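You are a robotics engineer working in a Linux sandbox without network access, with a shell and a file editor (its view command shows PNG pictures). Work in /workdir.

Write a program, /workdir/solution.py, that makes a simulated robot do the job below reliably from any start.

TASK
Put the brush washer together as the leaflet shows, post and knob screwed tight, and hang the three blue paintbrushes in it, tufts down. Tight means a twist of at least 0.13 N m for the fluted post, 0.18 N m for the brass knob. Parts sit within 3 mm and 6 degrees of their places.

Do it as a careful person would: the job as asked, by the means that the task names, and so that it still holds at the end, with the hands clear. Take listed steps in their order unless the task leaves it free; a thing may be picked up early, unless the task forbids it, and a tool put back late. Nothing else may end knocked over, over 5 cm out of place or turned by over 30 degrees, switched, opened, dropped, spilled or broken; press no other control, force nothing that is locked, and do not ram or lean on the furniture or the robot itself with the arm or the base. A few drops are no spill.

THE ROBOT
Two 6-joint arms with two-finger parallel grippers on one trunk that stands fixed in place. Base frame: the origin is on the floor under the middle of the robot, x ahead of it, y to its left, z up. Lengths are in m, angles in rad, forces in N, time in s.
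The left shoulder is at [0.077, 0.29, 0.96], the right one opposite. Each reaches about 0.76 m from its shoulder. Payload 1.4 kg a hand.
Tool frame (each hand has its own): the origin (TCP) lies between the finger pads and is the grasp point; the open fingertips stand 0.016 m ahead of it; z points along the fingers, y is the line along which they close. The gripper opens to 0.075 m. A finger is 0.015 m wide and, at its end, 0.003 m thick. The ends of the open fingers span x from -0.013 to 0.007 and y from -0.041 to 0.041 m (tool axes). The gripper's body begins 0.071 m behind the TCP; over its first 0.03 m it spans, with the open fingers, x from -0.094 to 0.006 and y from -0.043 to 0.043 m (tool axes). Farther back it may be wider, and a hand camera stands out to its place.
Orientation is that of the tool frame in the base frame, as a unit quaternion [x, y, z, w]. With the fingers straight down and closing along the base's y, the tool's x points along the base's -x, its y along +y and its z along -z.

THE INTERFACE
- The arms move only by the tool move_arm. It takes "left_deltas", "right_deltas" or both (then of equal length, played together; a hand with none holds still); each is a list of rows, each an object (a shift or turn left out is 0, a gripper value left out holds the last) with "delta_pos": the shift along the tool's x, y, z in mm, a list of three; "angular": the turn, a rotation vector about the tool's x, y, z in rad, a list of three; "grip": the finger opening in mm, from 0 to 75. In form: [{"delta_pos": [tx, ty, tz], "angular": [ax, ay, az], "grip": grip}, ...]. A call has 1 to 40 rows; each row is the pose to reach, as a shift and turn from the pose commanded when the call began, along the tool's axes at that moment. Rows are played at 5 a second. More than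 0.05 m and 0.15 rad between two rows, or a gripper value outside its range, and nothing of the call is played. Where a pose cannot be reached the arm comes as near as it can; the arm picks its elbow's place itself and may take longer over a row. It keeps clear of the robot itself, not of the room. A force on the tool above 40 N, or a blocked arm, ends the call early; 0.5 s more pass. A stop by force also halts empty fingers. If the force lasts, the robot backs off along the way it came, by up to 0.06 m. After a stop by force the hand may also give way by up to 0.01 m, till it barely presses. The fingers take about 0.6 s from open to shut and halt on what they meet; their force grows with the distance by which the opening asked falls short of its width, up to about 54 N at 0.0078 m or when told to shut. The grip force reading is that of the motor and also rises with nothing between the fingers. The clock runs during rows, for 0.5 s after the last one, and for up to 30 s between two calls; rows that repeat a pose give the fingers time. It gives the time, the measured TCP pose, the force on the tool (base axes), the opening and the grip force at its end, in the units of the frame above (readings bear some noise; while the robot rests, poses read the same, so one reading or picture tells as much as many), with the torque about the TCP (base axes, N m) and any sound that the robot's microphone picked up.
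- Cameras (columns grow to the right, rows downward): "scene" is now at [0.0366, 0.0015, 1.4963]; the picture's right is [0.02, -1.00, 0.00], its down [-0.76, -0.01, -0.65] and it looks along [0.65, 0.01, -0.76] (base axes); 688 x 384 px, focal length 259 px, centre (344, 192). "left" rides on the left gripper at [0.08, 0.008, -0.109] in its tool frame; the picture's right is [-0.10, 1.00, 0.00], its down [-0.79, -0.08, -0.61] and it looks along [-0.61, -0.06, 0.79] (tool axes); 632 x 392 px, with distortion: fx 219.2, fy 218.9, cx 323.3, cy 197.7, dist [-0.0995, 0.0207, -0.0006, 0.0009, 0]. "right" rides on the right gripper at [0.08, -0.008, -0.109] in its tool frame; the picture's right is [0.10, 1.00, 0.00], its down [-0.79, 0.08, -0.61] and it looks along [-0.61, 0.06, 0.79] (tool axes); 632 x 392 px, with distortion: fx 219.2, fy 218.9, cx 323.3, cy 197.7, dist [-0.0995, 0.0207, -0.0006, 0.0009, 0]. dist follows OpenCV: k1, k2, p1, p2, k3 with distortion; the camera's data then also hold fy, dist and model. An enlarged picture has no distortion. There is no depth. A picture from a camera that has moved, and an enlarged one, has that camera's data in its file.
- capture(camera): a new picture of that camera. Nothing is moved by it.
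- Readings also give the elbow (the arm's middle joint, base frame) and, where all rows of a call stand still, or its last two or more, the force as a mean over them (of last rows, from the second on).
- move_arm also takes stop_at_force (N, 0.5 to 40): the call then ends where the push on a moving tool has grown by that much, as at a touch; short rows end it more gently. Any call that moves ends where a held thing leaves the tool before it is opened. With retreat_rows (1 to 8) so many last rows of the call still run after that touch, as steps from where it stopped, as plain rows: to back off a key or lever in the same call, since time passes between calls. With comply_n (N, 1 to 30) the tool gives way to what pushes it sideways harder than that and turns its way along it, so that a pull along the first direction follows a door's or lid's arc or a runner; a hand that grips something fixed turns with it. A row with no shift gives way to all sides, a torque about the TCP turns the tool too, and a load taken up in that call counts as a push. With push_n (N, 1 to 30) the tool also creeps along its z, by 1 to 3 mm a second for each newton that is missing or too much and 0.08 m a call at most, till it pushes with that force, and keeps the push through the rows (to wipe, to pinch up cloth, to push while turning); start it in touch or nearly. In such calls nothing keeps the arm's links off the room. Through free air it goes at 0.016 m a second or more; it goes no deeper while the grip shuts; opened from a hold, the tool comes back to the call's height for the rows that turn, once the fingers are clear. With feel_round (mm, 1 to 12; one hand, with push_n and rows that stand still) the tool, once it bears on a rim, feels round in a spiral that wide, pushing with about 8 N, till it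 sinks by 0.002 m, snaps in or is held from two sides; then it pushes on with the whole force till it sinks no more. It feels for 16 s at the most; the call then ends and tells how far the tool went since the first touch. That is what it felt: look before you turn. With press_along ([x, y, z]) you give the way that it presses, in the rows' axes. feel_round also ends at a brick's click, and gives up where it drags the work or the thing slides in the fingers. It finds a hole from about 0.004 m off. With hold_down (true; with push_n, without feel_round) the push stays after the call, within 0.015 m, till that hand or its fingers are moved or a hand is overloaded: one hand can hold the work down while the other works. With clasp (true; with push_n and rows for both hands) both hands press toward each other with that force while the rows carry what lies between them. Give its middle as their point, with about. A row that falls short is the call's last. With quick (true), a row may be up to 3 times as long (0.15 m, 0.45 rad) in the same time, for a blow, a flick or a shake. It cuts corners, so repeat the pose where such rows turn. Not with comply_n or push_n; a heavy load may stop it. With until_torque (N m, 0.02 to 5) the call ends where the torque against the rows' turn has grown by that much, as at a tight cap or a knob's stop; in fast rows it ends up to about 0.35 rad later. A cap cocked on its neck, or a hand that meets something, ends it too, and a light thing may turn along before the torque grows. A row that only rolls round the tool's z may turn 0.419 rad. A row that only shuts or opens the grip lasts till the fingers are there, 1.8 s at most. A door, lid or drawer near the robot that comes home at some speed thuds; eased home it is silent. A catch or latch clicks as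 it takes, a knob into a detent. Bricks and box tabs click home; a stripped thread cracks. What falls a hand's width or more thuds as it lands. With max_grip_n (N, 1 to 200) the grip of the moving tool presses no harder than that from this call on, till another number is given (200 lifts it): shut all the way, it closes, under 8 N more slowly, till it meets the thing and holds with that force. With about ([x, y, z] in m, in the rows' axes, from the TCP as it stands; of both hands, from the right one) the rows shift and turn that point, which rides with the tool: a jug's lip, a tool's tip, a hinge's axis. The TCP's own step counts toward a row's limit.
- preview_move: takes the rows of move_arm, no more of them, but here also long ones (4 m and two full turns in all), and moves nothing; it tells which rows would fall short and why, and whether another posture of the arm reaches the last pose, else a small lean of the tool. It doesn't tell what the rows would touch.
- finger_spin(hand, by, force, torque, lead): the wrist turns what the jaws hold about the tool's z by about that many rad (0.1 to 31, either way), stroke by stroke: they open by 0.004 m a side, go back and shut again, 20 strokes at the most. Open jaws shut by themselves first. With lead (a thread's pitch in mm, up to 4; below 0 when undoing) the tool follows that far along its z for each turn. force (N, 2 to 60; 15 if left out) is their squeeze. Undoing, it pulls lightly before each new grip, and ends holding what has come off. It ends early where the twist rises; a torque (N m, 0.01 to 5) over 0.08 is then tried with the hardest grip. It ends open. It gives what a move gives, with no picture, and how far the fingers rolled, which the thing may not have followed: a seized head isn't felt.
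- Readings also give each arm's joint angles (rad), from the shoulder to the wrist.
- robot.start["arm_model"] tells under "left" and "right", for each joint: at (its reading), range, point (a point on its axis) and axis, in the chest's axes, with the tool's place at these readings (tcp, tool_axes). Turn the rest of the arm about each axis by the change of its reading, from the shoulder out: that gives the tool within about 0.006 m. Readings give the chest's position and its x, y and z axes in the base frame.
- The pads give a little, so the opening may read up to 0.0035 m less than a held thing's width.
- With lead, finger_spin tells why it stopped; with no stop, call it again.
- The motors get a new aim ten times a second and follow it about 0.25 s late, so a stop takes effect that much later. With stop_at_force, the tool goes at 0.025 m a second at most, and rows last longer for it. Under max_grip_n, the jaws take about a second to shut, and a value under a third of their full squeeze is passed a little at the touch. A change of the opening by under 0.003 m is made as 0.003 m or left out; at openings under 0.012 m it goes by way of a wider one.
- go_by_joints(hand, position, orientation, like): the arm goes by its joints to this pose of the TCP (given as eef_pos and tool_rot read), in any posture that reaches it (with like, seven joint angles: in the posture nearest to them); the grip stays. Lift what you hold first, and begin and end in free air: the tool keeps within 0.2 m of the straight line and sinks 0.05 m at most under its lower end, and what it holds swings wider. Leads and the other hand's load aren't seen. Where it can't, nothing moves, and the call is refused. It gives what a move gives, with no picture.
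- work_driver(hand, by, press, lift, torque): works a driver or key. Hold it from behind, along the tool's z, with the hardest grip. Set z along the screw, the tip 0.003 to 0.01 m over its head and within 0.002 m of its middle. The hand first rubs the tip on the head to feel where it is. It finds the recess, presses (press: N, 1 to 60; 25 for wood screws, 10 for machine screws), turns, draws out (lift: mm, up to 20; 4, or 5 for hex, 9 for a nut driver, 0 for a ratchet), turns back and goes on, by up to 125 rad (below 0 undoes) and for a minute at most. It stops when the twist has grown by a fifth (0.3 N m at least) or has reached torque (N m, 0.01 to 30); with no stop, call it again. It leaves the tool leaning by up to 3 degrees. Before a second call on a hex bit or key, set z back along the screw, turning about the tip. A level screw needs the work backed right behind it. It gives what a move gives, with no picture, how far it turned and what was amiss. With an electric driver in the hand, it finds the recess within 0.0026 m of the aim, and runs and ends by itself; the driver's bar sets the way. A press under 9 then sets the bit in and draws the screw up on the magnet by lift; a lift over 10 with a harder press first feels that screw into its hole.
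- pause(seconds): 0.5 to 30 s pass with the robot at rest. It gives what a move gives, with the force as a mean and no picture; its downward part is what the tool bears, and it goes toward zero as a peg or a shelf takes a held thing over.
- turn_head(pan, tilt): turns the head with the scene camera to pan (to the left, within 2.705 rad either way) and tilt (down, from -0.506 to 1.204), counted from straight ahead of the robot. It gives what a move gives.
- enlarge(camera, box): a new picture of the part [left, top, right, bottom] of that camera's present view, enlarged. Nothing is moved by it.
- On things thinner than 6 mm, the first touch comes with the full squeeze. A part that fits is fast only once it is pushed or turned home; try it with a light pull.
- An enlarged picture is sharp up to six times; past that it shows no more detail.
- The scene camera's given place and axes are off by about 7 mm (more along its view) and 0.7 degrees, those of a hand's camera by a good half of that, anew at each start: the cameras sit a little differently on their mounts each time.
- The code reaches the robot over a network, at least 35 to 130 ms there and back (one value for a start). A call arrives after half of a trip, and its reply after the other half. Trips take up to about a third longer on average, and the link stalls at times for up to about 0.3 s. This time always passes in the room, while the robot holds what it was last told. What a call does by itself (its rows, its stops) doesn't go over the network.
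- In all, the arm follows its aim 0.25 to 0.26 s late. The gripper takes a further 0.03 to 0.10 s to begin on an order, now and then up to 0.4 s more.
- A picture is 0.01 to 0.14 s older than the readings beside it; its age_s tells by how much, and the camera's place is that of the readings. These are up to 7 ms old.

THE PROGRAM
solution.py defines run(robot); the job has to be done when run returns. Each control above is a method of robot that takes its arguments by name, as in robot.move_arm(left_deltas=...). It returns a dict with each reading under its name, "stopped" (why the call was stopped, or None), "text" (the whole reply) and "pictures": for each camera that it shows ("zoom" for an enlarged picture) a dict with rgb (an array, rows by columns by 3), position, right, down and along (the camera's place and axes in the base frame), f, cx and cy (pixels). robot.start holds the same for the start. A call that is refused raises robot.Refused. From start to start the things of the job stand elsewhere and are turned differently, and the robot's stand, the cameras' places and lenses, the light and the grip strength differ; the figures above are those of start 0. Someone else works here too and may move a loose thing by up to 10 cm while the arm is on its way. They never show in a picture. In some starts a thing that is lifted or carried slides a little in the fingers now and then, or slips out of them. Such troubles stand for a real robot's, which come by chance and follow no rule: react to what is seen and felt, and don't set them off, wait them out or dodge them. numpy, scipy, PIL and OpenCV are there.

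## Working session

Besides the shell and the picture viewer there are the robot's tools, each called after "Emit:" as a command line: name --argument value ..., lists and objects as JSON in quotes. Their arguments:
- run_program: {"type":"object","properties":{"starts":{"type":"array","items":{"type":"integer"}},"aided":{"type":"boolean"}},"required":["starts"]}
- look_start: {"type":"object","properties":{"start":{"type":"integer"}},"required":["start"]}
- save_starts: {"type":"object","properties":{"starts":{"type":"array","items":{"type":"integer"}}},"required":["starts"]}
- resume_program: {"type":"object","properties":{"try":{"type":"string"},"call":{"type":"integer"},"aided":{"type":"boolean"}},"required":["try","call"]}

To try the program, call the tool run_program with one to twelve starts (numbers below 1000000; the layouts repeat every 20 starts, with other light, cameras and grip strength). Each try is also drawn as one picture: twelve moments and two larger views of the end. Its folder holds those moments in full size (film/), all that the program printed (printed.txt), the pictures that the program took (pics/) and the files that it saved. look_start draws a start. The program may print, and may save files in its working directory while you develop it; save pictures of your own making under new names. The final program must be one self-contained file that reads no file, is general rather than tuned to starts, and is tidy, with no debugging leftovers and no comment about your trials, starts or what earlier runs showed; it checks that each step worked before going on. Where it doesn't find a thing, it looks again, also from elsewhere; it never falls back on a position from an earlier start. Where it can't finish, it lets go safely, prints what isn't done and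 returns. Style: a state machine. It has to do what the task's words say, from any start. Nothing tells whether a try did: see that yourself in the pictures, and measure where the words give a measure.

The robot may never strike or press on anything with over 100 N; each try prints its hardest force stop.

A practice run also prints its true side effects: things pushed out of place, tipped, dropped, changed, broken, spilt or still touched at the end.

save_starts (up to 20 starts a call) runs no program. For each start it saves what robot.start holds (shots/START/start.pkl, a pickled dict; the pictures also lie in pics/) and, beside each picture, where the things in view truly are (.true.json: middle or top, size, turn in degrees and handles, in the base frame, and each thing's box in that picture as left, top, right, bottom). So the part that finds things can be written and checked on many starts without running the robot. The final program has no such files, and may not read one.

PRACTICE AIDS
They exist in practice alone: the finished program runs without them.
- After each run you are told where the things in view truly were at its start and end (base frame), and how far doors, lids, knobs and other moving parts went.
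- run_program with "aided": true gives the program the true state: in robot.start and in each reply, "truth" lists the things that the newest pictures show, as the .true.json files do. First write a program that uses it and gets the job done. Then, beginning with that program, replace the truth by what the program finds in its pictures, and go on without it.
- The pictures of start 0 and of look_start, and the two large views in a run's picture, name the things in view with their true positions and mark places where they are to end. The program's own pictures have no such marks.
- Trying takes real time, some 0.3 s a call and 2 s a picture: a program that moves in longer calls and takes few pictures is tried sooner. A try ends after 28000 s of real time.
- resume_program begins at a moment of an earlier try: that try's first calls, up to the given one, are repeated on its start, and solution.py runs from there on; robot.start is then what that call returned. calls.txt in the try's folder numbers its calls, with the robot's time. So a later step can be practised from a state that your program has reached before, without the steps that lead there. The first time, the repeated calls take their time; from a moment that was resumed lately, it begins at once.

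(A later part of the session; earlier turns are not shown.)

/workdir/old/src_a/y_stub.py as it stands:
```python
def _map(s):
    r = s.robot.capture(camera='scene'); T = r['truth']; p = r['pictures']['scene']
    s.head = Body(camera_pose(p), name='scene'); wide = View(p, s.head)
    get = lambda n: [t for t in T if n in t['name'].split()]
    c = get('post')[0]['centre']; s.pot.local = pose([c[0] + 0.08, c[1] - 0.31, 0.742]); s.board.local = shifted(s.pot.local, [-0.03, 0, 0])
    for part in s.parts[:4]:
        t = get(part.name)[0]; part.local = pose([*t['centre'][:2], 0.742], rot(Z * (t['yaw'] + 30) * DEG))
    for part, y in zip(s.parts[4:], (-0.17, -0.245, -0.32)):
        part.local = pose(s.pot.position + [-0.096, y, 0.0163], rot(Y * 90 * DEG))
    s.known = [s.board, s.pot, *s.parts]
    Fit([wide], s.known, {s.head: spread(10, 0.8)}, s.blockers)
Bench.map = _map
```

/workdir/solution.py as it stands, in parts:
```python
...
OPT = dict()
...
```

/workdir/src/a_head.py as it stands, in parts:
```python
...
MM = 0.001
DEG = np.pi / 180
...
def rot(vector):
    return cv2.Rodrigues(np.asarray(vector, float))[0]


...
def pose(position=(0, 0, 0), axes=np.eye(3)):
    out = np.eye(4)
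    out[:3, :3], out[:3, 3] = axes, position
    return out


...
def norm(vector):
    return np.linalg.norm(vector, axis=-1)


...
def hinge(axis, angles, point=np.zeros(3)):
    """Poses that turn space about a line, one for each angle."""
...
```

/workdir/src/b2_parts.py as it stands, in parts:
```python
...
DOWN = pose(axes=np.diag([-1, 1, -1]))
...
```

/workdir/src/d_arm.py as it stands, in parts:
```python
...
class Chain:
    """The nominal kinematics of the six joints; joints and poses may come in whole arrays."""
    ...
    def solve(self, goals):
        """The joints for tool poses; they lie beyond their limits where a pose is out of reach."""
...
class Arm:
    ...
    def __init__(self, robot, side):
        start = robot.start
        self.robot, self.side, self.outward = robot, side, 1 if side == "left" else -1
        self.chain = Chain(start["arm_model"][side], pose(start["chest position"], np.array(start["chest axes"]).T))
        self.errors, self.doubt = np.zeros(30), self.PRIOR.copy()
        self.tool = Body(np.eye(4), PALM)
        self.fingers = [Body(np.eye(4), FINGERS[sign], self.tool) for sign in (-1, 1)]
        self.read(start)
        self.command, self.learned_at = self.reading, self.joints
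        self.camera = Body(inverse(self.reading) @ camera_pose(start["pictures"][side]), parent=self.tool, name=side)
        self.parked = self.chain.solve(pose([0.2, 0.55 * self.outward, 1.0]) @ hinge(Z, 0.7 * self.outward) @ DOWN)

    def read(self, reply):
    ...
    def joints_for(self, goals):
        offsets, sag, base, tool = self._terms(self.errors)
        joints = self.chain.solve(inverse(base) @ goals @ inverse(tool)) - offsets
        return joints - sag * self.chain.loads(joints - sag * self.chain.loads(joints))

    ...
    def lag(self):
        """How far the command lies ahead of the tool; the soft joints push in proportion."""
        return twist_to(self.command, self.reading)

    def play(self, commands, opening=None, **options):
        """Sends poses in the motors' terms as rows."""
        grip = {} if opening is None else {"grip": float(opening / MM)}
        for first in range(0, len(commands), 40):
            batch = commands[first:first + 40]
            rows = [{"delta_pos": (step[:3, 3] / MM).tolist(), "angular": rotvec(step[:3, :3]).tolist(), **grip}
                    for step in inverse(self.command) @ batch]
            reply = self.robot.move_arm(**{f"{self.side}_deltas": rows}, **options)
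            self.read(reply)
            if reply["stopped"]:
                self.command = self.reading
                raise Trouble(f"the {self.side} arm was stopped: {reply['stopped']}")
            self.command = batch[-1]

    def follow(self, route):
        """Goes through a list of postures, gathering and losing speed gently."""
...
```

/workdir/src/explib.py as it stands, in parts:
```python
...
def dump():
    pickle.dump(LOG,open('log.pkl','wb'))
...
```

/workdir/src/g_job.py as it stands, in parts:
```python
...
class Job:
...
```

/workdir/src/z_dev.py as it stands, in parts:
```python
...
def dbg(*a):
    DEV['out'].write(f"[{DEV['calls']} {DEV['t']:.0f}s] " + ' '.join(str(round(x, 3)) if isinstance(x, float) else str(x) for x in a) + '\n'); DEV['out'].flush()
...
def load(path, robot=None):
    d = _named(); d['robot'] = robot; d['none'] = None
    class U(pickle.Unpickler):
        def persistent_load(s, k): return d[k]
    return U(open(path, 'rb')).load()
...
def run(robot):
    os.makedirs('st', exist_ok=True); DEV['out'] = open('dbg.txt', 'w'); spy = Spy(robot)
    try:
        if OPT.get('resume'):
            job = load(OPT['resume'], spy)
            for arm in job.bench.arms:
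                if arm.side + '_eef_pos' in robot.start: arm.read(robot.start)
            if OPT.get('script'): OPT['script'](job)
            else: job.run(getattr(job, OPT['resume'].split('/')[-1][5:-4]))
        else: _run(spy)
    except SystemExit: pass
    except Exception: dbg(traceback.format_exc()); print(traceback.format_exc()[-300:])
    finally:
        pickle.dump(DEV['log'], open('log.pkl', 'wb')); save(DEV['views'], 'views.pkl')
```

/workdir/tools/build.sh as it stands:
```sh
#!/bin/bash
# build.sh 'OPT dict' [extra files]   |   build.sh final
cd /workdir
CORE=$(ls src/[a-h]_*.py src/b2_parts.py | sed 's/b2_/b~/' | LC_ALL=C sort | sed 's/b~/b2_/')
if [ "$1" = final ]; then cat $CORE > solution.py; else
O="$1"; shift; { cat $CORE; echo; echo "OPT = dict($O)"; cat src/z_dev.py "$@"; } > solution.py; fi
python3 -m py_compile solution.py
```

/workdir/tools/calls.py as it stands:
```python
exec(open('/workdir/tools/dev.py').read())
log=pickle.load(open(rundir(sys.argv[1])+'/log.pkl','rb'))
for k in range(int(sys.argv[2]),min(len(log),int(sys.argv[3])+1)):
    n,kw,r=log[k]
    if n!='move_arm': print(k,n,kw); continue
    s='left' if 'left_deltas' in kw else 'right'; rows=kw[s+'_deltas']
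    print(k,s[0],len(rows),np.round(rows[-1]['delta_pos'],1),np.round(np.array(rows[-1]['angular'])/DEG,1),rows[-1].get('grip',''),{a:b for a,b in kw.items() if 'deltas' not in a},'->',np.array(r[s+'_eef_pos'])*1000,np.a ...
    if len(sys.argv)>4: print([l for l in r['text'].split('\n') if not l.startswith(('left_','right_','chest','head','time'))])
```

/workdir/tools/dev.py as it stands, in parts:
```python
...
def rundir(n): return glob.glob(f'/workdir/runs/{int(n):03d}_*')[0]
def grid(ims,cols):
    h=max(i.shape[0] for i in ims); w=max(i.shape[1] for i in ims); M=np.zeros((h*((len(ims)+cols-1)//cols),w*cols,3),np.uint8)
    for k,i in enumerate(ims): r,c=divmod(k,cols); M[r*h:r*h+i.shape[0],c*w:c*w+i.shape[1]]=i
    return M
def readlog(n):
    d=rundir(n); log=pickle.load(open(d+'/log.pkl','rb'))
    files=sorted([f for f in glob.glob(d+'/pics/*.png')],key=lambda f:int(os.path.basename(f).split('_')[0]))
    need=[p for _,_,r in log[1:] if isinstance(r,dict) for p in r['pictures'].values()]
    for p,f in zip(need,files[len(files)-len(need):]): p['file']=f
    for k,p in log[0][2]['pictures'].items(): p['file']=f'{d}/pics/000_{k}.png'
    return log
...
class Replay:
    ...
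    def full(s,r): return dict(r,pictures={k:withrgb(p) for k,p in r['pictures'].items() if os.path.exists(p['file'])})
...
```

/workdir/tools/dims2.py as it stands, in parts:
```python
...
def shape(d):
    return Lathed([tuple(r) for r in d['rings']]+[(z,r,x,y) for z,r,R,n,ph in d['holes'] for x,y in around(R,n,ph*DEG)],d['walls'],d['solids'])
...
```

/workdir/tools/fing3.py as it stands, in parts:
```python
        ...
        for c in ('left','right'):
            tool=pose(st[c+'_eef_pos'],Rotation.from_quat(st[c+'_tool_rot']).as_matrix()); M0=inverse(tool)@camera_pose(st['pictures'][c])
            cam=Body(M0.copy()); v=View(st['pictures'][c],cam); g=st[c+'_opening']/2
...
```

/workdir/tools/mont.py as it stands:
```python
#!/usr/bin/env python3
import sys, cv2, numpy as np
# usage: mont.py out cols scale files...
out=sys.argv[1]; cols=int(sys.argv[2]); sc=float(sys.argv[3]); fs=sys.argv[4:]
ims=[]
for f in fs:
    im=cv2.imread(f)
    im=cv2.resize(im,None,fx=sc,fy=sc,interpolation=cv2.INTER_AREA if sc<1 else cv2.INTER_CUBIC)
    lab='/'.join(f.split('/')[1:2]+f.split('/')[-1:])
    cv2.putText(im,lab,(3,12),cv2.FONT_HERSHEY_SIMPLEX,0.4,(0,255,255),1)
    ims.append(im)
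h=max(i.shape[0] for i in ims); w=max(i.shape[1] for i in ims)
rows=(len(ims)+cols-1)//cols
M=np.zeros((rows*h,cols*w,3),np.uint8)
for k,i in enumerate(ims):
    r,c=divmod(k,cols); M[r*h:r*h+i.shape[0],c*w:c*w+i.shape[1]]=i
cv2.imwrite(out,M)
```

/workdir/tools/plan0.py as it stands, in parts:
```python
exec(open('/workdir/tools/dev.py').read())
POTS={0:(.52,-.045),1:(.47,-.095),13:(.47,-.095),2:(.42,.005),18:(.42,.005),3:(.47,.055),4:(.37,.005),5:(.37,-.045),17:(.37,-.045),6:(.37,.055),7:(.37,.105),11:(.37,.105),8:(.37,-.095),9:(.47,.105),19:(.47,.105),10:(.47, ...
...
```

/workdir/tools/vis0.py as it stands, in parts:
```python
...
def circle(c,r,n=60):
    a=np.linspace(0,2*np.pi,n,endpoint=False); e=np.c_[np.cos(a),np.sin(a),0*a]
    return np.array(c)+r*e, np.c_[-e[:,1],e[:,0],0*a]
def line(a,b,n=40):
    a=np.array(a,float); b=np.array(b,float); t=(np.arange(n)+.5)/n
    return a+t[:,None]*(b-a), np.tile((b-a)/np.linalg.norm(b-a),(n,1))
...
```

View /workdir/v/a.png

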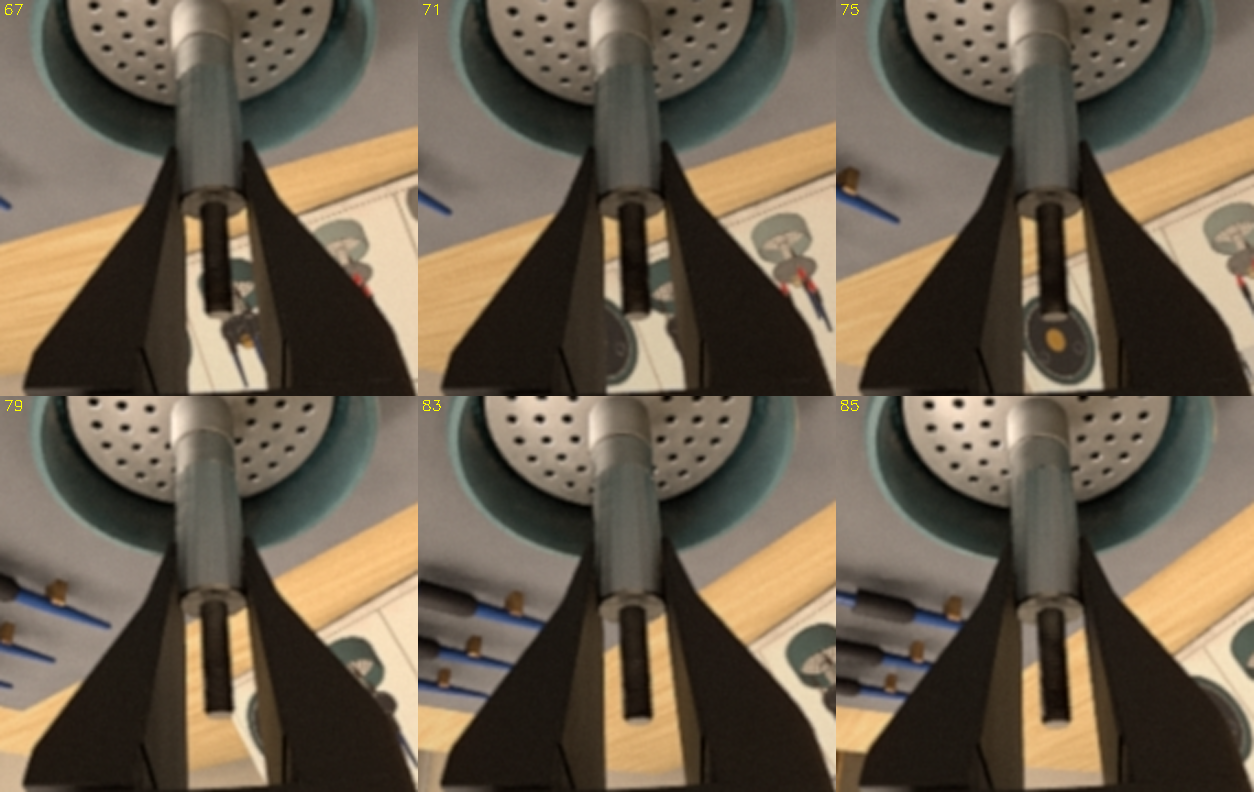

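View /workdir/v/b.png

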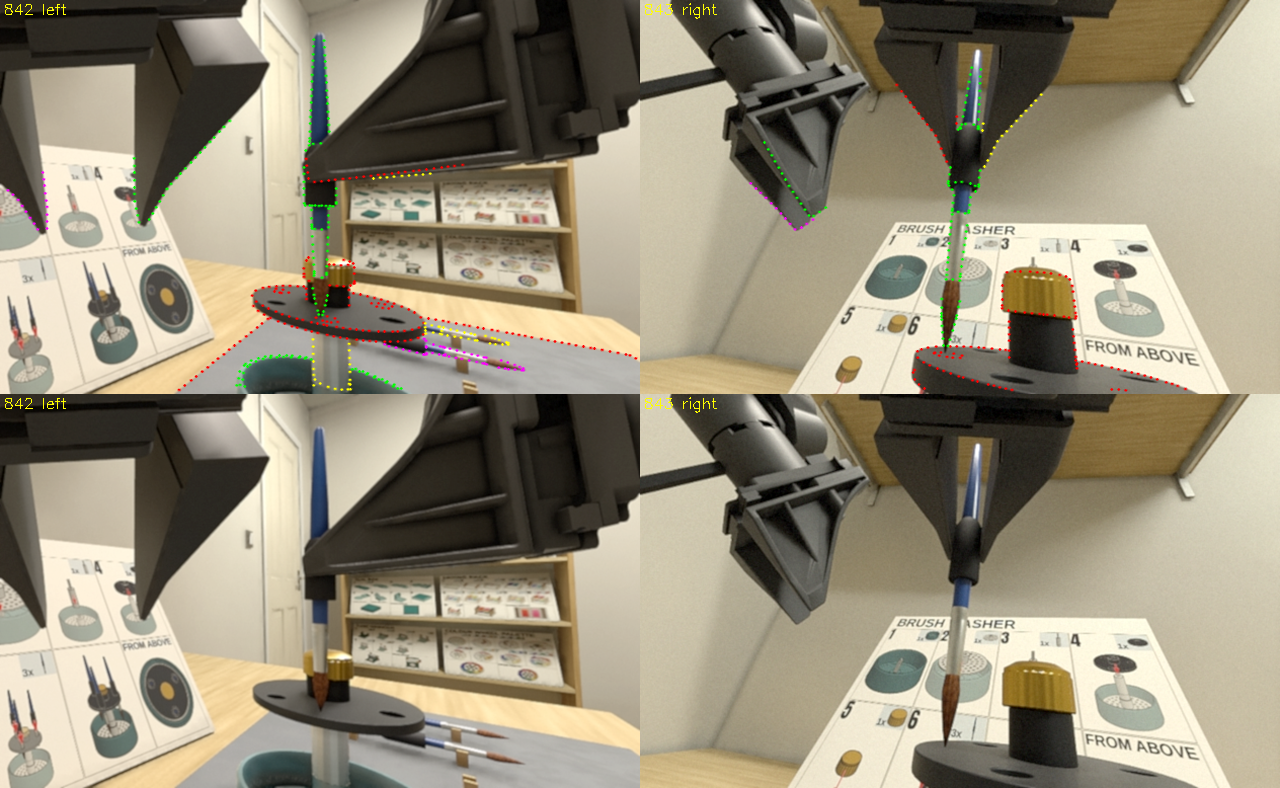

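```bash
cd /workdir && cat > tools/thread.py <<'E'
exec(open('/workdir/tools/dev.py').read())
log=pickle.load(open(rundir(sys.argv[1])+'/log.pkl','rb')); peak=0; last=None
for k,(n,kw,r) in enumerate(log):
    if n=='move_arm': peak=max(peak,r[('left' if 'left_deltas' in kw else 'right')+'_moment'][2])
    if r.get('truth') and int(sys.argv[2])<k<int(sys.argv[3]):
        y={t['name'].split()[-1]:t['yaw'] for t in r['truth']}; d=lambda a,b:(y[a]-y[b]+180)%360-180 if a in y and b in y else None
        now=(y.get('pot'),d('post','pot'),d('knob','post'),d('disc','pot'))
        if now!=last: print(k,peak,now); peak=0
        last=now
E
python3 tools/thread.py 12 280 830 | tr '\n' ';'; cat > tools/fric2.py <<'E'
exec(open('/workdir/tools/dev.py').read())
def series(n,side):
    log=pickle.load(open(rundir(n)+'/log.pkl','rb')); st=log[0][2]; ch=Chain(st['arm_model'][side],pose(st['chest position'],np.array(st['chest axes']).T))
    P=lambda r:pose(r[side+'_eef_pos'],Rotation.from_quat(r[side+'_tool_rot']).as_matrix()); cmd=P(st); out=[]
    for k,(nm,kw,r) in enumerate(log):
        if nm=='move_arm' and side+'_deltas' in kw:
            row=kw[side+'_deltas'][-1]; cmd=cmd@pose(np.array(row['delta_pos'])*MM,rot(row['angular']))
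            if r['stopped']: cmd=P(r)
            out.append((k,ch.solve(cmd),ch.solve(P(r)),norm(r[side+'_contact_force']),r['time']))
    return [np.array(x) for x in zip(*out)]
if len(sys.argv)>2:
  k,c,q,f,t=series(sys.argv[1],sys.argv[2]); lag=(c-q)[1:]/DEG; dq=np.diff(q,axis=0)/DEG; ask=(c[1:]-q[:-1])/DEG; free=(f[1:]<1.7)&(f[:-1]<1.7)
  ims=[]
  for j in range(6):
    im=np.full((330,420,3),255,np.uint8); sx=(1.5,1.5,1.5,3,3,3)[j]; sy=(0.5,0.5,0.5,1,1,1)[j]
    cv2.line(im,(0,165),(420,165),(200,200,200)); cv2.line(im,(210,0),(210,330),(200,200,200)); cv2.rectangle(im,(0,0),(419,329),(0,0,0))
    for a,l,kk in zip(ask[free,j],lag[free,j],k[1:][free]): cv2.circle(im,(int(210+200*np.clip(a/sx,-1,1)),int(165-160*np.clip(l/sy,-1,1))),2,(int(255*kk/k.max()),0,int(255-255*kk/k.max())),-1)
    cv2.putText(im,f'j{j+1} x ask +-{sx} y lag +-{sy}',(3,14),0,0.5,(0,0,0),1); ims.append(im)
  cv2.imwrite('/workdir/v/a.png',grid(ims,3))
E
python3 tools/fric2.py 12 left
```

```text
281 0.07 (-92.0, 176.0, 41.0, 152.0);282 0.03 (-92.0, 156.0, 61.0, 152.0);283 0.07 (-92.0, 135.0, 82.0, 152.0);293 0 (-92.0, 116.0, 101.0, 152.0);294 0 (-92.0, 96.0, 121.0, 152.0);295 0.01 (-92.0, 76.0, 141.0, 152.0);296 0.05 (-92.0, 56.0, 161.0, 152.0);297 0 (-92.0, 36.0, -179.0, 152.0);298 0.05 (-92.0, 17.0, -160.0, 152.0);299 0.14 (-92.0, 10.0, -153.0, 152.0);307 0.14 (-92.0, 9.0, -152.0, 152.0);308 0.15 (-92.0, 8.0, -151.0, 152.0);313 0.23 (-92.0, 7.0, -150.0, 152.0);318 0.12 (-93.0, 8.0, -150.0, 153.0);330 0.14 (-95.0, 7.0, -147.0, 155.0);331 0.05 (-110.0, 7.0, -132.0, 170.0);332 0.1 (-127.0, 8.0, -116.0, -173.0);333 0.08 (-145.0, 7.0, -97.0, -155.0);334 0.11 (-164.0, 7.0, -78.0, -136.0);352 0.25 (-164.0, 6.0, -77.0, -136.0);353 0.05 (-165.0, 5.0, -75.0, -135.0);359 0 (None, None, -75.0, None);361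 0.04 (-165.0, 5.0, -75.0, -135.0);373 0.02 (-165.0, 5.0, -75.0, -126.0);379 0.05 (-165.0, 5.0, -75.0, -125.0);397 0.02 (-165.0, 5.0, -75.0, -126.0);419 0.05 (None, None, -75.0, None);421 0 (-165.0, 5.0, -75.0, -126.0);434 0.02 (-165.0, 5.0, -76.0, -126.0);436 0.03 (None, None, -76.0, None);439 0.02 (-165.0, 5.0, -76.0, -126.0);448 0.02 (-165.0, 5.0, -75.0, -126.0);451 0 (-165.0, 5.0, -40.0, -126.0);457 0.01 (-165.0, 5.0, -39.0, -126.0);462 0 (-165.0, 5.0, -40.0, -126.0);463 0 (-165.0, 5.0, -39.0, -126.0);481 0.02 (-165.0, 6.0, -40.0, -126.0);486 0.04 (-165.0, 6.0, -40.0, -125.0);488 0.02 (-165.0, 6.0, -59.0, -125.0);489 0.04 (-165.0, 6.0, -79.0, -125.0);490 0.07 (-165.0, 6.0, -98.0, -125.0);491 0.01 (-165.0, 6.0, -118.0, -125.0);492 0.02 (-165.0, 6.0, -138.0, -125.0);496 0.03 (None, None, -138.0, None);498 0.02 (-165.0, 6.0, -138.0, -125.0);504 0.01 (-165.0, 6.0, -139.0, -125.0);506 0.04 (-165.0, 6.0, -158.0, -125.0);507 0.04 (-165.0, 6.0, -179.0, -125.0);508 0.03 (-165.0, 6.0, 161.0, -125.0);509 0.04 (-165.0, 6.0, 141.0, -125.0);510 0.02 (-165.0, 6.0, 121.0, -126.0);511 0.05 (-165.0, 6.0, 100.0, -126.0);512 0.03 (-165.0, 6.0, 80.0, -126.0);522 0.02 (-165.0, 6.0, 60.0, -126.0);523 0.05 (-165.0, 6.0, 41.0, -126.0);524 0.03 (-165.0, 6.0, 21.0, -126.0);525 0.06 (-165.0, 6.0, 1.0, -126.0);526 0.03 (-165.0, 6.0, -19.0, -126.0);527 0 (-165.0, 6.0, -40.0, -126.0);528 0.05 (-165.0, 6.0, -59.0, -126.0);529 0 (-165.0, 6.0, -60.0, -126.0);530 0.01 (-165.0, 6.0, -59.0, -126.0);538 0.03 (-165.0, 6.0, -79.0, -126.0);539 0.04 (-165.0, 6.0, -99.0, -126.0);540 0.02 (-165.0, 6.0, -118.0, -126.0);541 0.06 (-165.0, 6.0, -138.0, -126.0);542 0.05 (-165.0, 5.0, -157.0, -126.0);543 0.03 (-165.0, 5.0, -177.0, -126.0);544 0.03 (-165.0, 5.0, 163.0, -126.0);554 0.04 (-165.0, 5.0, 144.0, -126.0);555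 0.03 (-165.0, 5.0, 123.0, -126.0);556 0.04 (-165.0, 5.0, 103.0, -126.0);557 0.06 (-165.0, 5.0, 83.0, -126.0);558 0.01 (-165.0, 5.0, 63.0, -126.0);559 0.05 (-165.0, 5.0, 43.0, -126.0);560 0.02 (-165.0, 5.0, 22.0, -126.0);569 0.04 (-165.0, 5.0, 3.0, -126.0);570 0.04 (-165.0, 5.0, -18.0, -126.0);571 0.03 (-165.0, 5.0, -37.0, -126.0);572 0.05 (-165.0, 5.0, -58.0, -126.0);573 0.04 (-165.0, 5.0, -77.0, -126.0);574 0.01 (-165.0, 5.0, -97.0, -126.0);575 0 (-165.0, 5.0, -117.0, -126.0);583 0.06 (-165.0, 5.0, -137.0, -126.0);584 0.06 (-165.0, 5.0, -156.0, -126.0);585 0.05 (-165.0, 5.0, -176.0, -126.0);586 0.05 (-165.0, 5.0, 164.0, -126.0);587 0.03 (-165.0, 5.0, 144.0, -126.0);588 0.04 (-165.0, 5.0, 124.0, -126.0);589 0.04 (-165.0, 5.0, 104.0, -126.0);598 0.02 (-165.0, 5.0, 84.0, -126.0);599 0.05 (-165.0, 5.0, 64.0, -126.0);600 0.03 (-165.0, 5.0, 44.0, -126.0);601 0 (-165.0, 5.0, 24.0, -126.0);602 0.09 (-165.0, 5.0, 4.0, -126.0);603 0.02 (-165.0, 5.0, -17.0, -126.0);604 0.01 (-165.0, 5.0, -37.0, -126.0);613 0.03 (-165.0, 5.0, -56.0, -126.0);614 0.03 (-165.0, 5.0, -77.0, -126.0);615 0.03 (-165.0, 5.0, -96.0, -126.0);616 0.04 (-165.0, 5.0, -116.0, -126.0);617 0.03 (-165.0, 5.0, -136.0, -126.0);618 0.03 (-165.0, 5.0, -156.0, -126.0);619 0.04 (-165.0, 5.0, -175.0, -126.0);620 0 (-165.0, 5.0, -176.0, -126.0);628 0.02 (-165.0, 5.0, -175.0, -126.0);629 0.05 (-165.0, 5.0, 165.0, -126.0);630 0.04 (-165.0, 5.0, 145.0, -126.0);631 0 (-165.0, 5.0, 125.0, -126.0);632 0 (-165.0, 5.0, 105.0, -126.0);633 0.03 (-165.0, 5.0, 85.0, -126.0);634 0 (-166.0, 6.0, 65.0, -125.0);635 0.03 (-166.0, 6.0, 45.0, -125.0);643 0.08 (-166.0, 6.0, 25.0, -125.0);644 0.04 (-166.0, 6.0, 5.0, -125.0);645 0.06 (-166.0, 6.0, -15.0, -125.0);646 0.08 (-166.0, 6.0, -35.0, -125.0);647 0.06 (-166.0, 6.0, -55.0, -125.0);648 0.05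 (-166.0, 6.0, -75.0, -125.0);649 0.06 (-166.0, 6.0, -96.0, -125.0);658 0.02 (-166.0, 6.0, -115.0, -125.0);659 0.03 (-166.0, 6.0, -135.0, -125.0);660 0 (-166.0, 6.0, -154.0, -125.0);661 0.05 (-166.0, 6.0, -174.0, -125.0);662 0 (-166.0, 6.0, 166.0, -125.0);663 0 (-166.0, 6.0, 147.0, -125.0);664 0.02 (-166.0, 6.0, 127.0, -125.0);674 0.05 (-166.0, 6.0, 107.0, -125.0);675 0.01 (-166.0, 6.0, 86.0, -125.0);676 0.03 (-166.0, 6.0, 66.0, -125.0);677 0.04 (-166.0, 6.0, 46.0, -125.0);678 0.06 (-166.0, 6.0, 26.0, -125.0);679 0.05 (-166.0, 6.0, 6.0, -125.0);680 0.03 (-166.0, 6.0, -14.0, -125.0);689 0.03 (-166.0, 6.0, -33.0, -125.0);690 0.05 (-166.0, 6.0, -54.0, -125.0);691 0.03 (-166.0, 6.0, -74.0, -125.0);692 0.07 (-166.0, 6.0, -94.0, -125.0);693 0.02 (-166.0, 6.0, -114.0, -125.0);694 0.01 (-166.0, 6.0, -134.0, -125.0);695 0.02 (-166.0, 6.0, -154.0, -125.0);696 0.03 (-166.0, 6.0, -155.0, -125.0);705 0.04 (-166.0, 6.0, -174.0, -125.0);706 0.01 (-166.0, 6.0, 167.0, -125.0);707 0.06 (-166.0, 6.0, 147.0, -125.0);708 0 (-166.0, 6.0, 128.0, -125.0);709 0.03 (-166.0, 6.0, 109.0, -125.0);710 0 (-166.0, 6.0, 89.0, -125.0);711 0 (-166.0, 6.0, 71.0, -125.0);725 0.05 (-166.0, 6.0, 51.0, -125.0);726 0.07 (-166.0, 6.0, 30.0, -125.0);727 0.03 (-166.0, 6.0, 10.0, -125.0);728 0.06 (-166.0, 6.0, -10.0, -125.0);729 0.04 (-166.0, 6.0, -30.0, -125.0);730 0.05 (-168.0, 2.0, -43.0, -130.0);731 0.08 (175.0, 0.0, -43.0, -132.0);732 0.02 (174.0, 1.0, -44.0, -131.0);742 0.12 (172.0, -1.0, -45.0, -133.0);756 0.19 (172.0, -2.0, -45.0, -134.0);757 0.18 (172.0, -2.0, -46.0, -134.0);758 0.23 (172.0, -2.0, -47.0, -135.0);759 0.17 (172.0, -3.0, -46.0, -135.0);760 0.17 (172.0, -3.0, -46.0, -136.0);761 0.14 (172.0, -3.0, -47.0, -136.0);764 0.15 (172.0, -4.0, -46.0, -137.0);765 0.1 (172.0, -4.0, -47.0, -137.0);778 0.11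 (154.0, -4.0, -47.0, -137.0);793 0.17 (154.0, -4.0, -47.0, -138.0);794 0.18 (154.0, -4.0, -48.0, -138.0);796 0.23 (154.0, -5.0, -48.0, -139.0);797 0.26 (154.0, -5.0, -49.0, -139.0);798 0.28 (154.0, -5.0, -49.0, -140.0);799 0.43 (154.0, -6.0, -49.0, -141.0);800 0.06 (153.0, -6.0, -50.0, -141.0);806 0.02 (None, None, -50.0, None);808 0.03 (153.0, -6.0, -50.0, -141.0);
```

View /workdir/v/a.png

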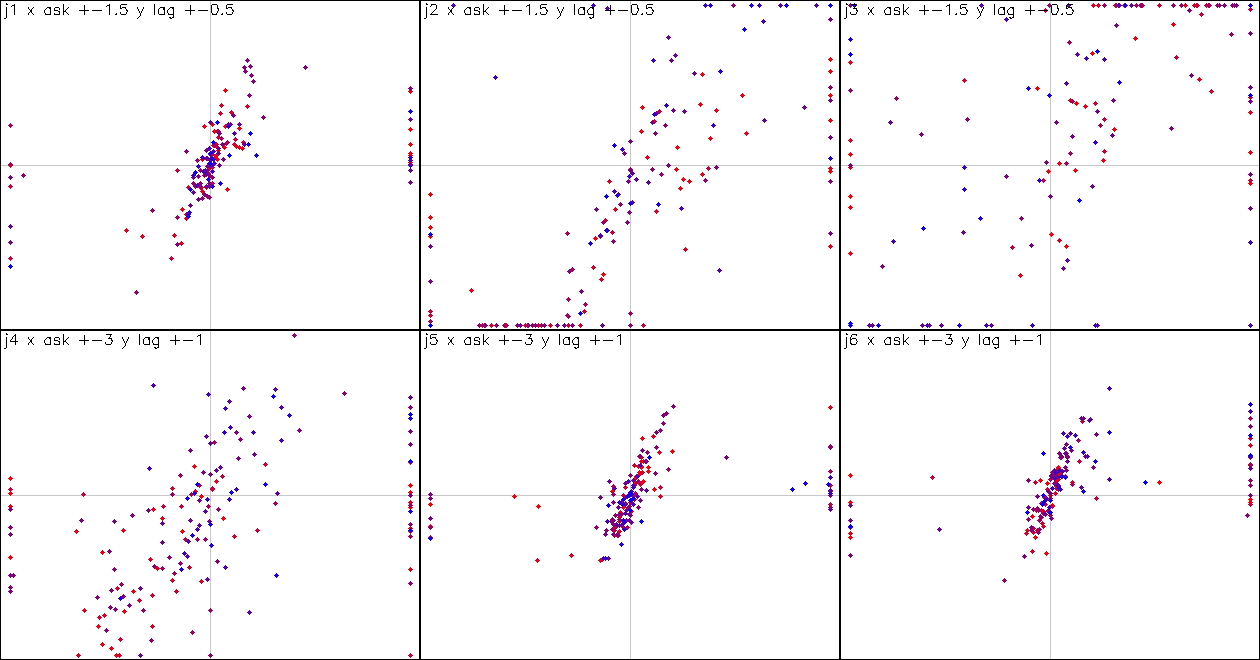

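```bash
cd /workdir && cat > src/x3.py <<'E'
def _survey(job):
    bench = job.bench; OPT['fits'] = 0
    for arm in bench.arms: arm.follow([arm.parked])
    bench.robot.turn_head(pan=0.0, tilt=1.1); bench.map()
    arm = bench.arms[0]; q0 = arm.joints_for(pose([0.45, 0.05, 0.95]) @ hinge(Z, -0.5) @ hinge(Y, -0.35) @ DOWN)
    arm.follow([q0]); F = arm.chain.forward; out = dict(tri=[], rnd=[])
    for a in [*np.arange(0, 1.3, 0.15), *np.arange(1.2, -1.3, -0.15), *np.arange(-1.2, 1.3, 0.3), *np.arange(1.2, -1.3, -0.6), *np.arange(-1.2, 1.3, 0.6)]:
        q = q0 + a * DEG; arm.play([F(q)] * 2); out['tri'].append((q, arm.joints))
    rng = np.random.default_rng(0); A = np.array([0.5, 1.0, 1.0, 1.2, 0.7, 0.7]) * DEG
    for name, half, n, amp in (('plain', 1, 0, 0), ('d1', 1, 12, 1), ('d1b', 1, 12, 2), ('d2', 2, 8, 1)):
        res = []
        for k in range(8):
            q = q0 + rng.normal(0, 0.4, 6) * DEG
            arm.play([F(q + amp * A * (1 - i / n) * (-1) ** i) for i in range(n) for _ in range(half)] + [F(q)] * 2)
            res.append(np.r_[(q - arm.joints) / DEG, arm.lag[:3] / MM])
        dbg(name, np.mean(res, 0), np.std(res, 0))
    pickle.dump(out, open('fr.pkl', 'wb'))
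Job.survey = _survey
E
tools/build.sh "" src/y_stub.py src/x3.py
```

```text
(no output)
```

Emit:
run_program --starts '[5,8,14]' --aided true

```text
start 5: the program ran to its end; ended at 95 s after 71 calls; force stops 0; side effects: none; picture: runs/013_start5/film.png
truly, at the start (base frame, m): washer sieve middle [0.231, -0.018, 0.753], turned -171.0 degrees; brush holder disc middle [0.485, 0.274, 0.752], turned 169.0 degrees; blue paintbrush middle [0.359, -0.215, 0.758], turned -90.0 degrees; blue paintbrush middle [0.359, -0.29, 0.758], turned -90.0 degrees; blue paintbrush middle [0.359, -0.365, 0.758], turned -90.0 degrees; fluted post middle [0.29, 0.265, 0.787], turned -90.0 degrees; brass knob middle [0.29, 0.363, 0.75], turned 159.0 degrees; washer pot middle [0.37, -0.045, 0.767], turned -90.0 degrees; brush washer board middle [0.34, -0.045, 0.744], turned -90.0 degrees; brush washer leaflet middle [0.667, -0.067, 0.863], turned -84.0 degrees
truly, at the end (base frame, m): washer sieve middle [0.231, -0.018, 0.753], turned -171.0 degrees; brush holder disc middle [0.485, 0.274, 0.752], turned 169.0 degrees; blue paintbrush middle [0.359, -0.215, 0.758], turned -90.0 degrees; blue paintbrush middle [0.359, -0.29, 0.758], turned -90.0 degrees; blue paintbrush middle [0.359, -0.365, 0.758], turned -90.0 degrees; fluted post middle [0.29, 0.265, 0.787], turned -90.0 degrees; brass knob middle [0.29, 0.363, 0.75], turned 159.0 degrees; washer pot middle [0.37, -0.045, 0.767], turned -90.0 degrees; brush washer board middle [0.34, -0.045, 0.744], turned -90.0 degrees; brush washer leaflet middle [0.667, -0.067, 0.863], turned -84.0 degrees
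**kw)
             ~~~~~~~~~~~~~~~~~~~~~~^^^^^^
           ~~~~~~~~~~~~^^
Refused: row 2 steps farther than a row can; nothing moved

start 8: the program ran to its end; ended at 5 s after 1 calls; force stops 0; side effects: none; picture: runs/013_start8/film.png
truly, at the start (base frame, m): washer sieve middle [0.248, 0.112, 0.753], turned 95.0 degrees; brush holder disc middle [0.458, 0.077, 0.752], turned -22.0 degrees; blue paintbrush middle [0.359, -0.265, 0.758], turned -90.0 degrees; blue paintbrush middle [0.359, -0.34, 0.758], turned -90.0 degrees; blue paintbrush middle [0.359, -0.415, 0.758], turned -90.0 degrees; fluted post middle [0.29, 0.215, 0.787], turned -90.0 degrees; brass knob middle [0.47, 0.284, 0.75], turned -34.0 degrees; washer pot middle [0.37, -0.095, 0.767], turned -90.0 degrees; brush washer board middle [0.34, -0.095, 0.744], turned -90.0 degrees; brush washer leaflet middle [0.649, -0.136, 0.863], turned -92.0 degrees
truly, at the end (base frame, m): washer sieve middle [0.248, 0.112, 0.753], turned 95.0 degrees; brush holder disc middle [0.458, 0.077, 0.752], turned -22.0 degrees; blue paintbrush middle [0.359, -0.265, 0.758], turned -90.0 degrees; blue paintbrush middle [0.359, -0.34, 0.758], turned -90.0 degrees; blue paintbrush middle [0.359, -0.415, 0.758], turned -90.0 degrees; fluted post middle [0.29, 0.215, 0.787], turned -90.0 degrees; brass knob middle [0.47, 0.284, 0.75], turned -34.0 degrees; washer pot middle [0.37, -0.095, 0.767], turned -90.0 degrees; brush washer board middle [0.34, -0.095, 0.744], turned -90.0 degrees; brush washer leaflet middle [0.649, -0.136, 0.863], turned -92.0 degrees

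start 14: the program ran to its end; ended at 92 s after 71 calls; force stops 0; side effects: none; picture: runs/013_start14/film.png
truly, at the start (base frame, m): washer sieve middle [0.391, 0.191, 0.753], turned -64.0 degrees; brush holder disc middle [0.631, 0.164, 0.752], turned 5.0 degrees; blue paintbrush middle [0.509, -0.165, 0.758], turned -90.0 degrees; blue paintbrush middle [0.509, -0.24, 0.758], turned -90.0 degrees; blue paintbrush middle [0.509, -0.315, 0.758], turned -90.0 degrees; fluted post middle [0.44, 0.315, 0.787], turned -90.0 degrees; brass knob middle [0.616, 0.391, 0.75], turned -41.0 degrees
truly, at the end (base frame, m): washer sieve middle [0.391, 0.191, 0.753], turned -64.0 degrees; brush holder disc middle [0.631, 0.164, 0.752], turned 5.0 degrees; blue paintbrush middle [0.509, -0.165, 0.758], turned -90.0 degrees; blue paintbrush middle [0.509, -0.24, 0.758], turned -90.0 degrees; blue paintbrush middle [0.509, -0.315, 0.758], turned -90.0 degrees; fluted post middle [0.44, 0.315, 0.787], turned -90.0 degrees; brass knob middle [0.616, 0.391, 0.75], turned -41.0 degrees; washer pot middle [0.52, 0.005, 0.767], turned -90.0 degrees; brush washer board middle [0.49, 0.005, 0.744], turned -90.0 degrees; brush washer leaflet middle [0.797, 0.046, 0.863], turned -92.0 degrees
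**kw)
             ~~~~~~~~~~~~~~~~~~~~~~^^^^^^
           ~~~~~~~~~~~~^^
Refused: row 2 steps farther than a row can; nothing moved
```

```bash
cd /workdir && cat runs/01[345]_*/dbg.txt | cut -c1-200; python3 - <<'E'
exec(open('/workdir/tools/dev.py').read())
ims=[]
for j in range(6):
    im=np.full((300,420,3),255,np.uint8); cv2.line(im,(0,150),(420,150),(200,200,200)); cv2.line(im,(210,0),(210,330),(200,200,200)); cv2.rectangle(im,(0,0),(419,299),(0,0,0))
    for n,col in ((13,(255,0,0)),(14,(0,150,0)),(15,(0,0,255))):
        d=np.array(pickle.load(open(rundir(n)+'/fr.pkl','rb'))['tri'])/DEG; x=d[:,0,j]-d[0,0,j]; y=d[:,0,j]-d[:,1,j]
        P=np.c_[210+150*x,150-140*y].astype(np.int32); cv2.polylines(im,[P],False,col,1,cv2.LINE_AA)
        for p in P: cv2.circle(im,tuple(map(int,p)),2,col,-1)
    cv2.putText(im,f'j{j+1} x cmd +-1.4 y lag +-1.07',(3,14),0,0.5,(0,0,0),1); ims.append(im)
cv2.imwrite('/workdir/v/a.png',grid(ims,3))
E
```

```text
[62 65s] plain [ 0.09  0.1  -0.17 -0.21  0.    0.08  0.83 -1.55  0.22] [0.18 0.23 0.79 0.44 0.14 0.12 1.52 1.66 3.25]
[70 92s] d1 [-0.05 -0.04  0.09 -0.23  0.01 -0.04  0.72  0.05 -0.04] [0.07 0.21 0.09 0.12 0.08 0.12 0.47 0.58 1.49]
[71 92s] REFUSED move_arm row 2 steps farther than a row can; nothing moved
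[71 92s] Traceback (most recent call last):
  File "solution.py", line 1281, in run
    else: _run(spy)
          ~~~~^^^^^
  File "solution.py", line 1203, in run
    job.run(job.survey)
    ~~~~~~~^^^^^^^^^^^^
  File "solution.py", line 958, in run
    state = state()
  File "solution.py", line 1320, in _survey
    arm.play([F(q + amp * A * (1 - i / n) * (-1) ** i) for i in range(n) for _ in range(half)] + [F(q)] * 2)
    ~~~~~~~~^^^^^^^^^^^^^^^^^^^^^^^^^^^^^^^^^^^^^^^^^^^^^^^^^^^^^^^^^^^^^^^^^^^^^^^^^^^^^^^^^^^^^^^^^^^^^^^^
  File "solution.py", line 650, in play
    reply = self.robot.move_arm(**{f"{self.side}_deltas": rows}, **options)
  File "solution.py", line 1226, in call
    try: r = getattr(s.robot, name)(**kw)
             ~~~~~~~~~~~~~~~~~~~~~~^^^^^^
           ~~~~~~~~~~~~^^
Refused: row 2 steps farther than a row can; nothing moved

[1 5s] EXTRA move_arm {'the left forearm leant on something, up to 20 N': ''}
[2 9s] EXTRA move_arm {'the left forearm leant on something, up to 16 N': ''}
[3 10s] EXTRA turn_head {'the left forearm leant on something, up to 14 N': ''}
[9 16s] EXTRA move_arm {'the left forearm leant on something, up to 15 N': ''}
[62 68s] plain [-0.12 -0.55  0.33 -0.05  0.05 -0.11 -0.17  1.54  2.62] [0.16 0.35 0.42 0.36 0.19 0.13 0.48 1.35 1.96]
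[70 95s] d1 [-0.2  -0.44  0.81 -0.39  0.01 -0.11 -0.33  2.27 -0.47] [0.08 0.15 0.38 0.26 0.1  0.08 0.36 0.65 1.09]
[71 95s] REFUSED move_arm row 2 steps farther than a row can; nothing moved
[71 95s] Traceback (most recent call last):
  File "solution.py", line 1281, in run
    else: _run(spy)
          ~~~~^^^^^
  File "solution.py", line 1203, in run
    job.run(job.survey)
    ~~~~~~~^^^^^^^^^^^^
  File "solution.py", line 958, in run
    state = state()
  File "solution.py", line 1320, in _survey
    arm.play([F(q + amp * A * (1 - i / n) * (-1) ** i) for i in range(n) for _ in range(half)] + [F(q)] * 2)
    ~~~~~~~~^^^^^^^^^^^^^^^^^^^^^^^^^^^^^^^^^^^^^^^^^^^^^^^^^^^^^^^^^^^^^^^^^^^^^^^^^^^^^^^^^^^^^^^^^^^^^^^^
  File "solution.py", line 650, in play
    reply = self.robot.move_arm(**{f"{self.side}_deltas": rows}, **options)
  File "solution.py", line 1226, in call
    try: r = getattr(s.robot, name)(**kw)
             ~~~~~~~~~~~~~~~~~~~~~~^^^^^^
           ~~~~~~~~~~~~^^
Refused: row 2 steps farther than a row can; nothing moved

[1 5s] STOP stopped in row 21 (left hand): the arm was blocked (forearm on something outside); the commanded pose is now the measured one
[1 5s] EXTRA move_arm {'the left forearm leant on something, up to 33 N': '', 'stops so far': 1, 'stopped in row 21 (left hand)': 'the arm was blocked (forearm on something outside); the commanded posTraceback (most recent call last):
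  File "<stdin>", line 6, in <module>
FileNotFoundError: [Errno 2] No such file or directory: '/workdir/runs/013_start14/fr.pkl'
```

View /workdir/v/a.png

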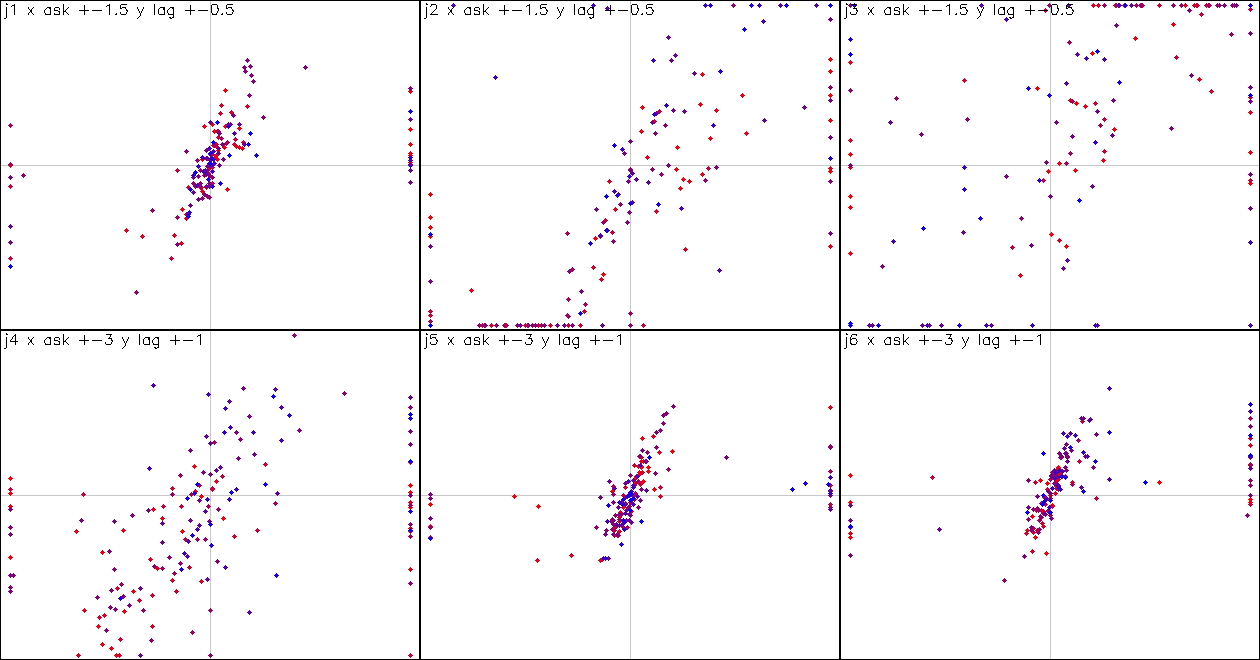

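```bash
cd /workdir && ls runs/013_start8/film | head -20; python3 - <<'E'
import cv2,glob,numpy as np
im=cv2.imread('/workdir/runs/013_start8/film.png'); print(im.shape); h=im.shape[0]
cv2.imwrite('/workdir/v/a.png',cv2.resize(im[int(h*0.55):],None,fx=0.75,fy=0.75,interpolation=cv2.INTER_AREA))
E
python3 tools/mont.py v/b.png 4 0.5 $(for i in $(seq 0 19); do echo shots/$i/pics/000_scene.png; done); python3 tools/calls.py 13 1 1 | cut -c1-300
```

```text
00_0s.png
01_0s.png
02_0s.png
03_0s.png
04_0s.png
05_0s.png
06_5s.png
07_5s.png
08_5s.png
09_5s.png
10_5s.png
11_5s.png
(1000, 1280, 3)
1 l 11 [ 56.4  76.8 -11.9] [  0.8   0.4 -40. ]  {} -> [ 199.5  548.9 1000.3] [-1.01  0.21  1.51  1.42  1.57 -0.32] [0.1, -0.8, -0.5] [-0.04, 0.02, 0.03] 0.0749 0.0 
```

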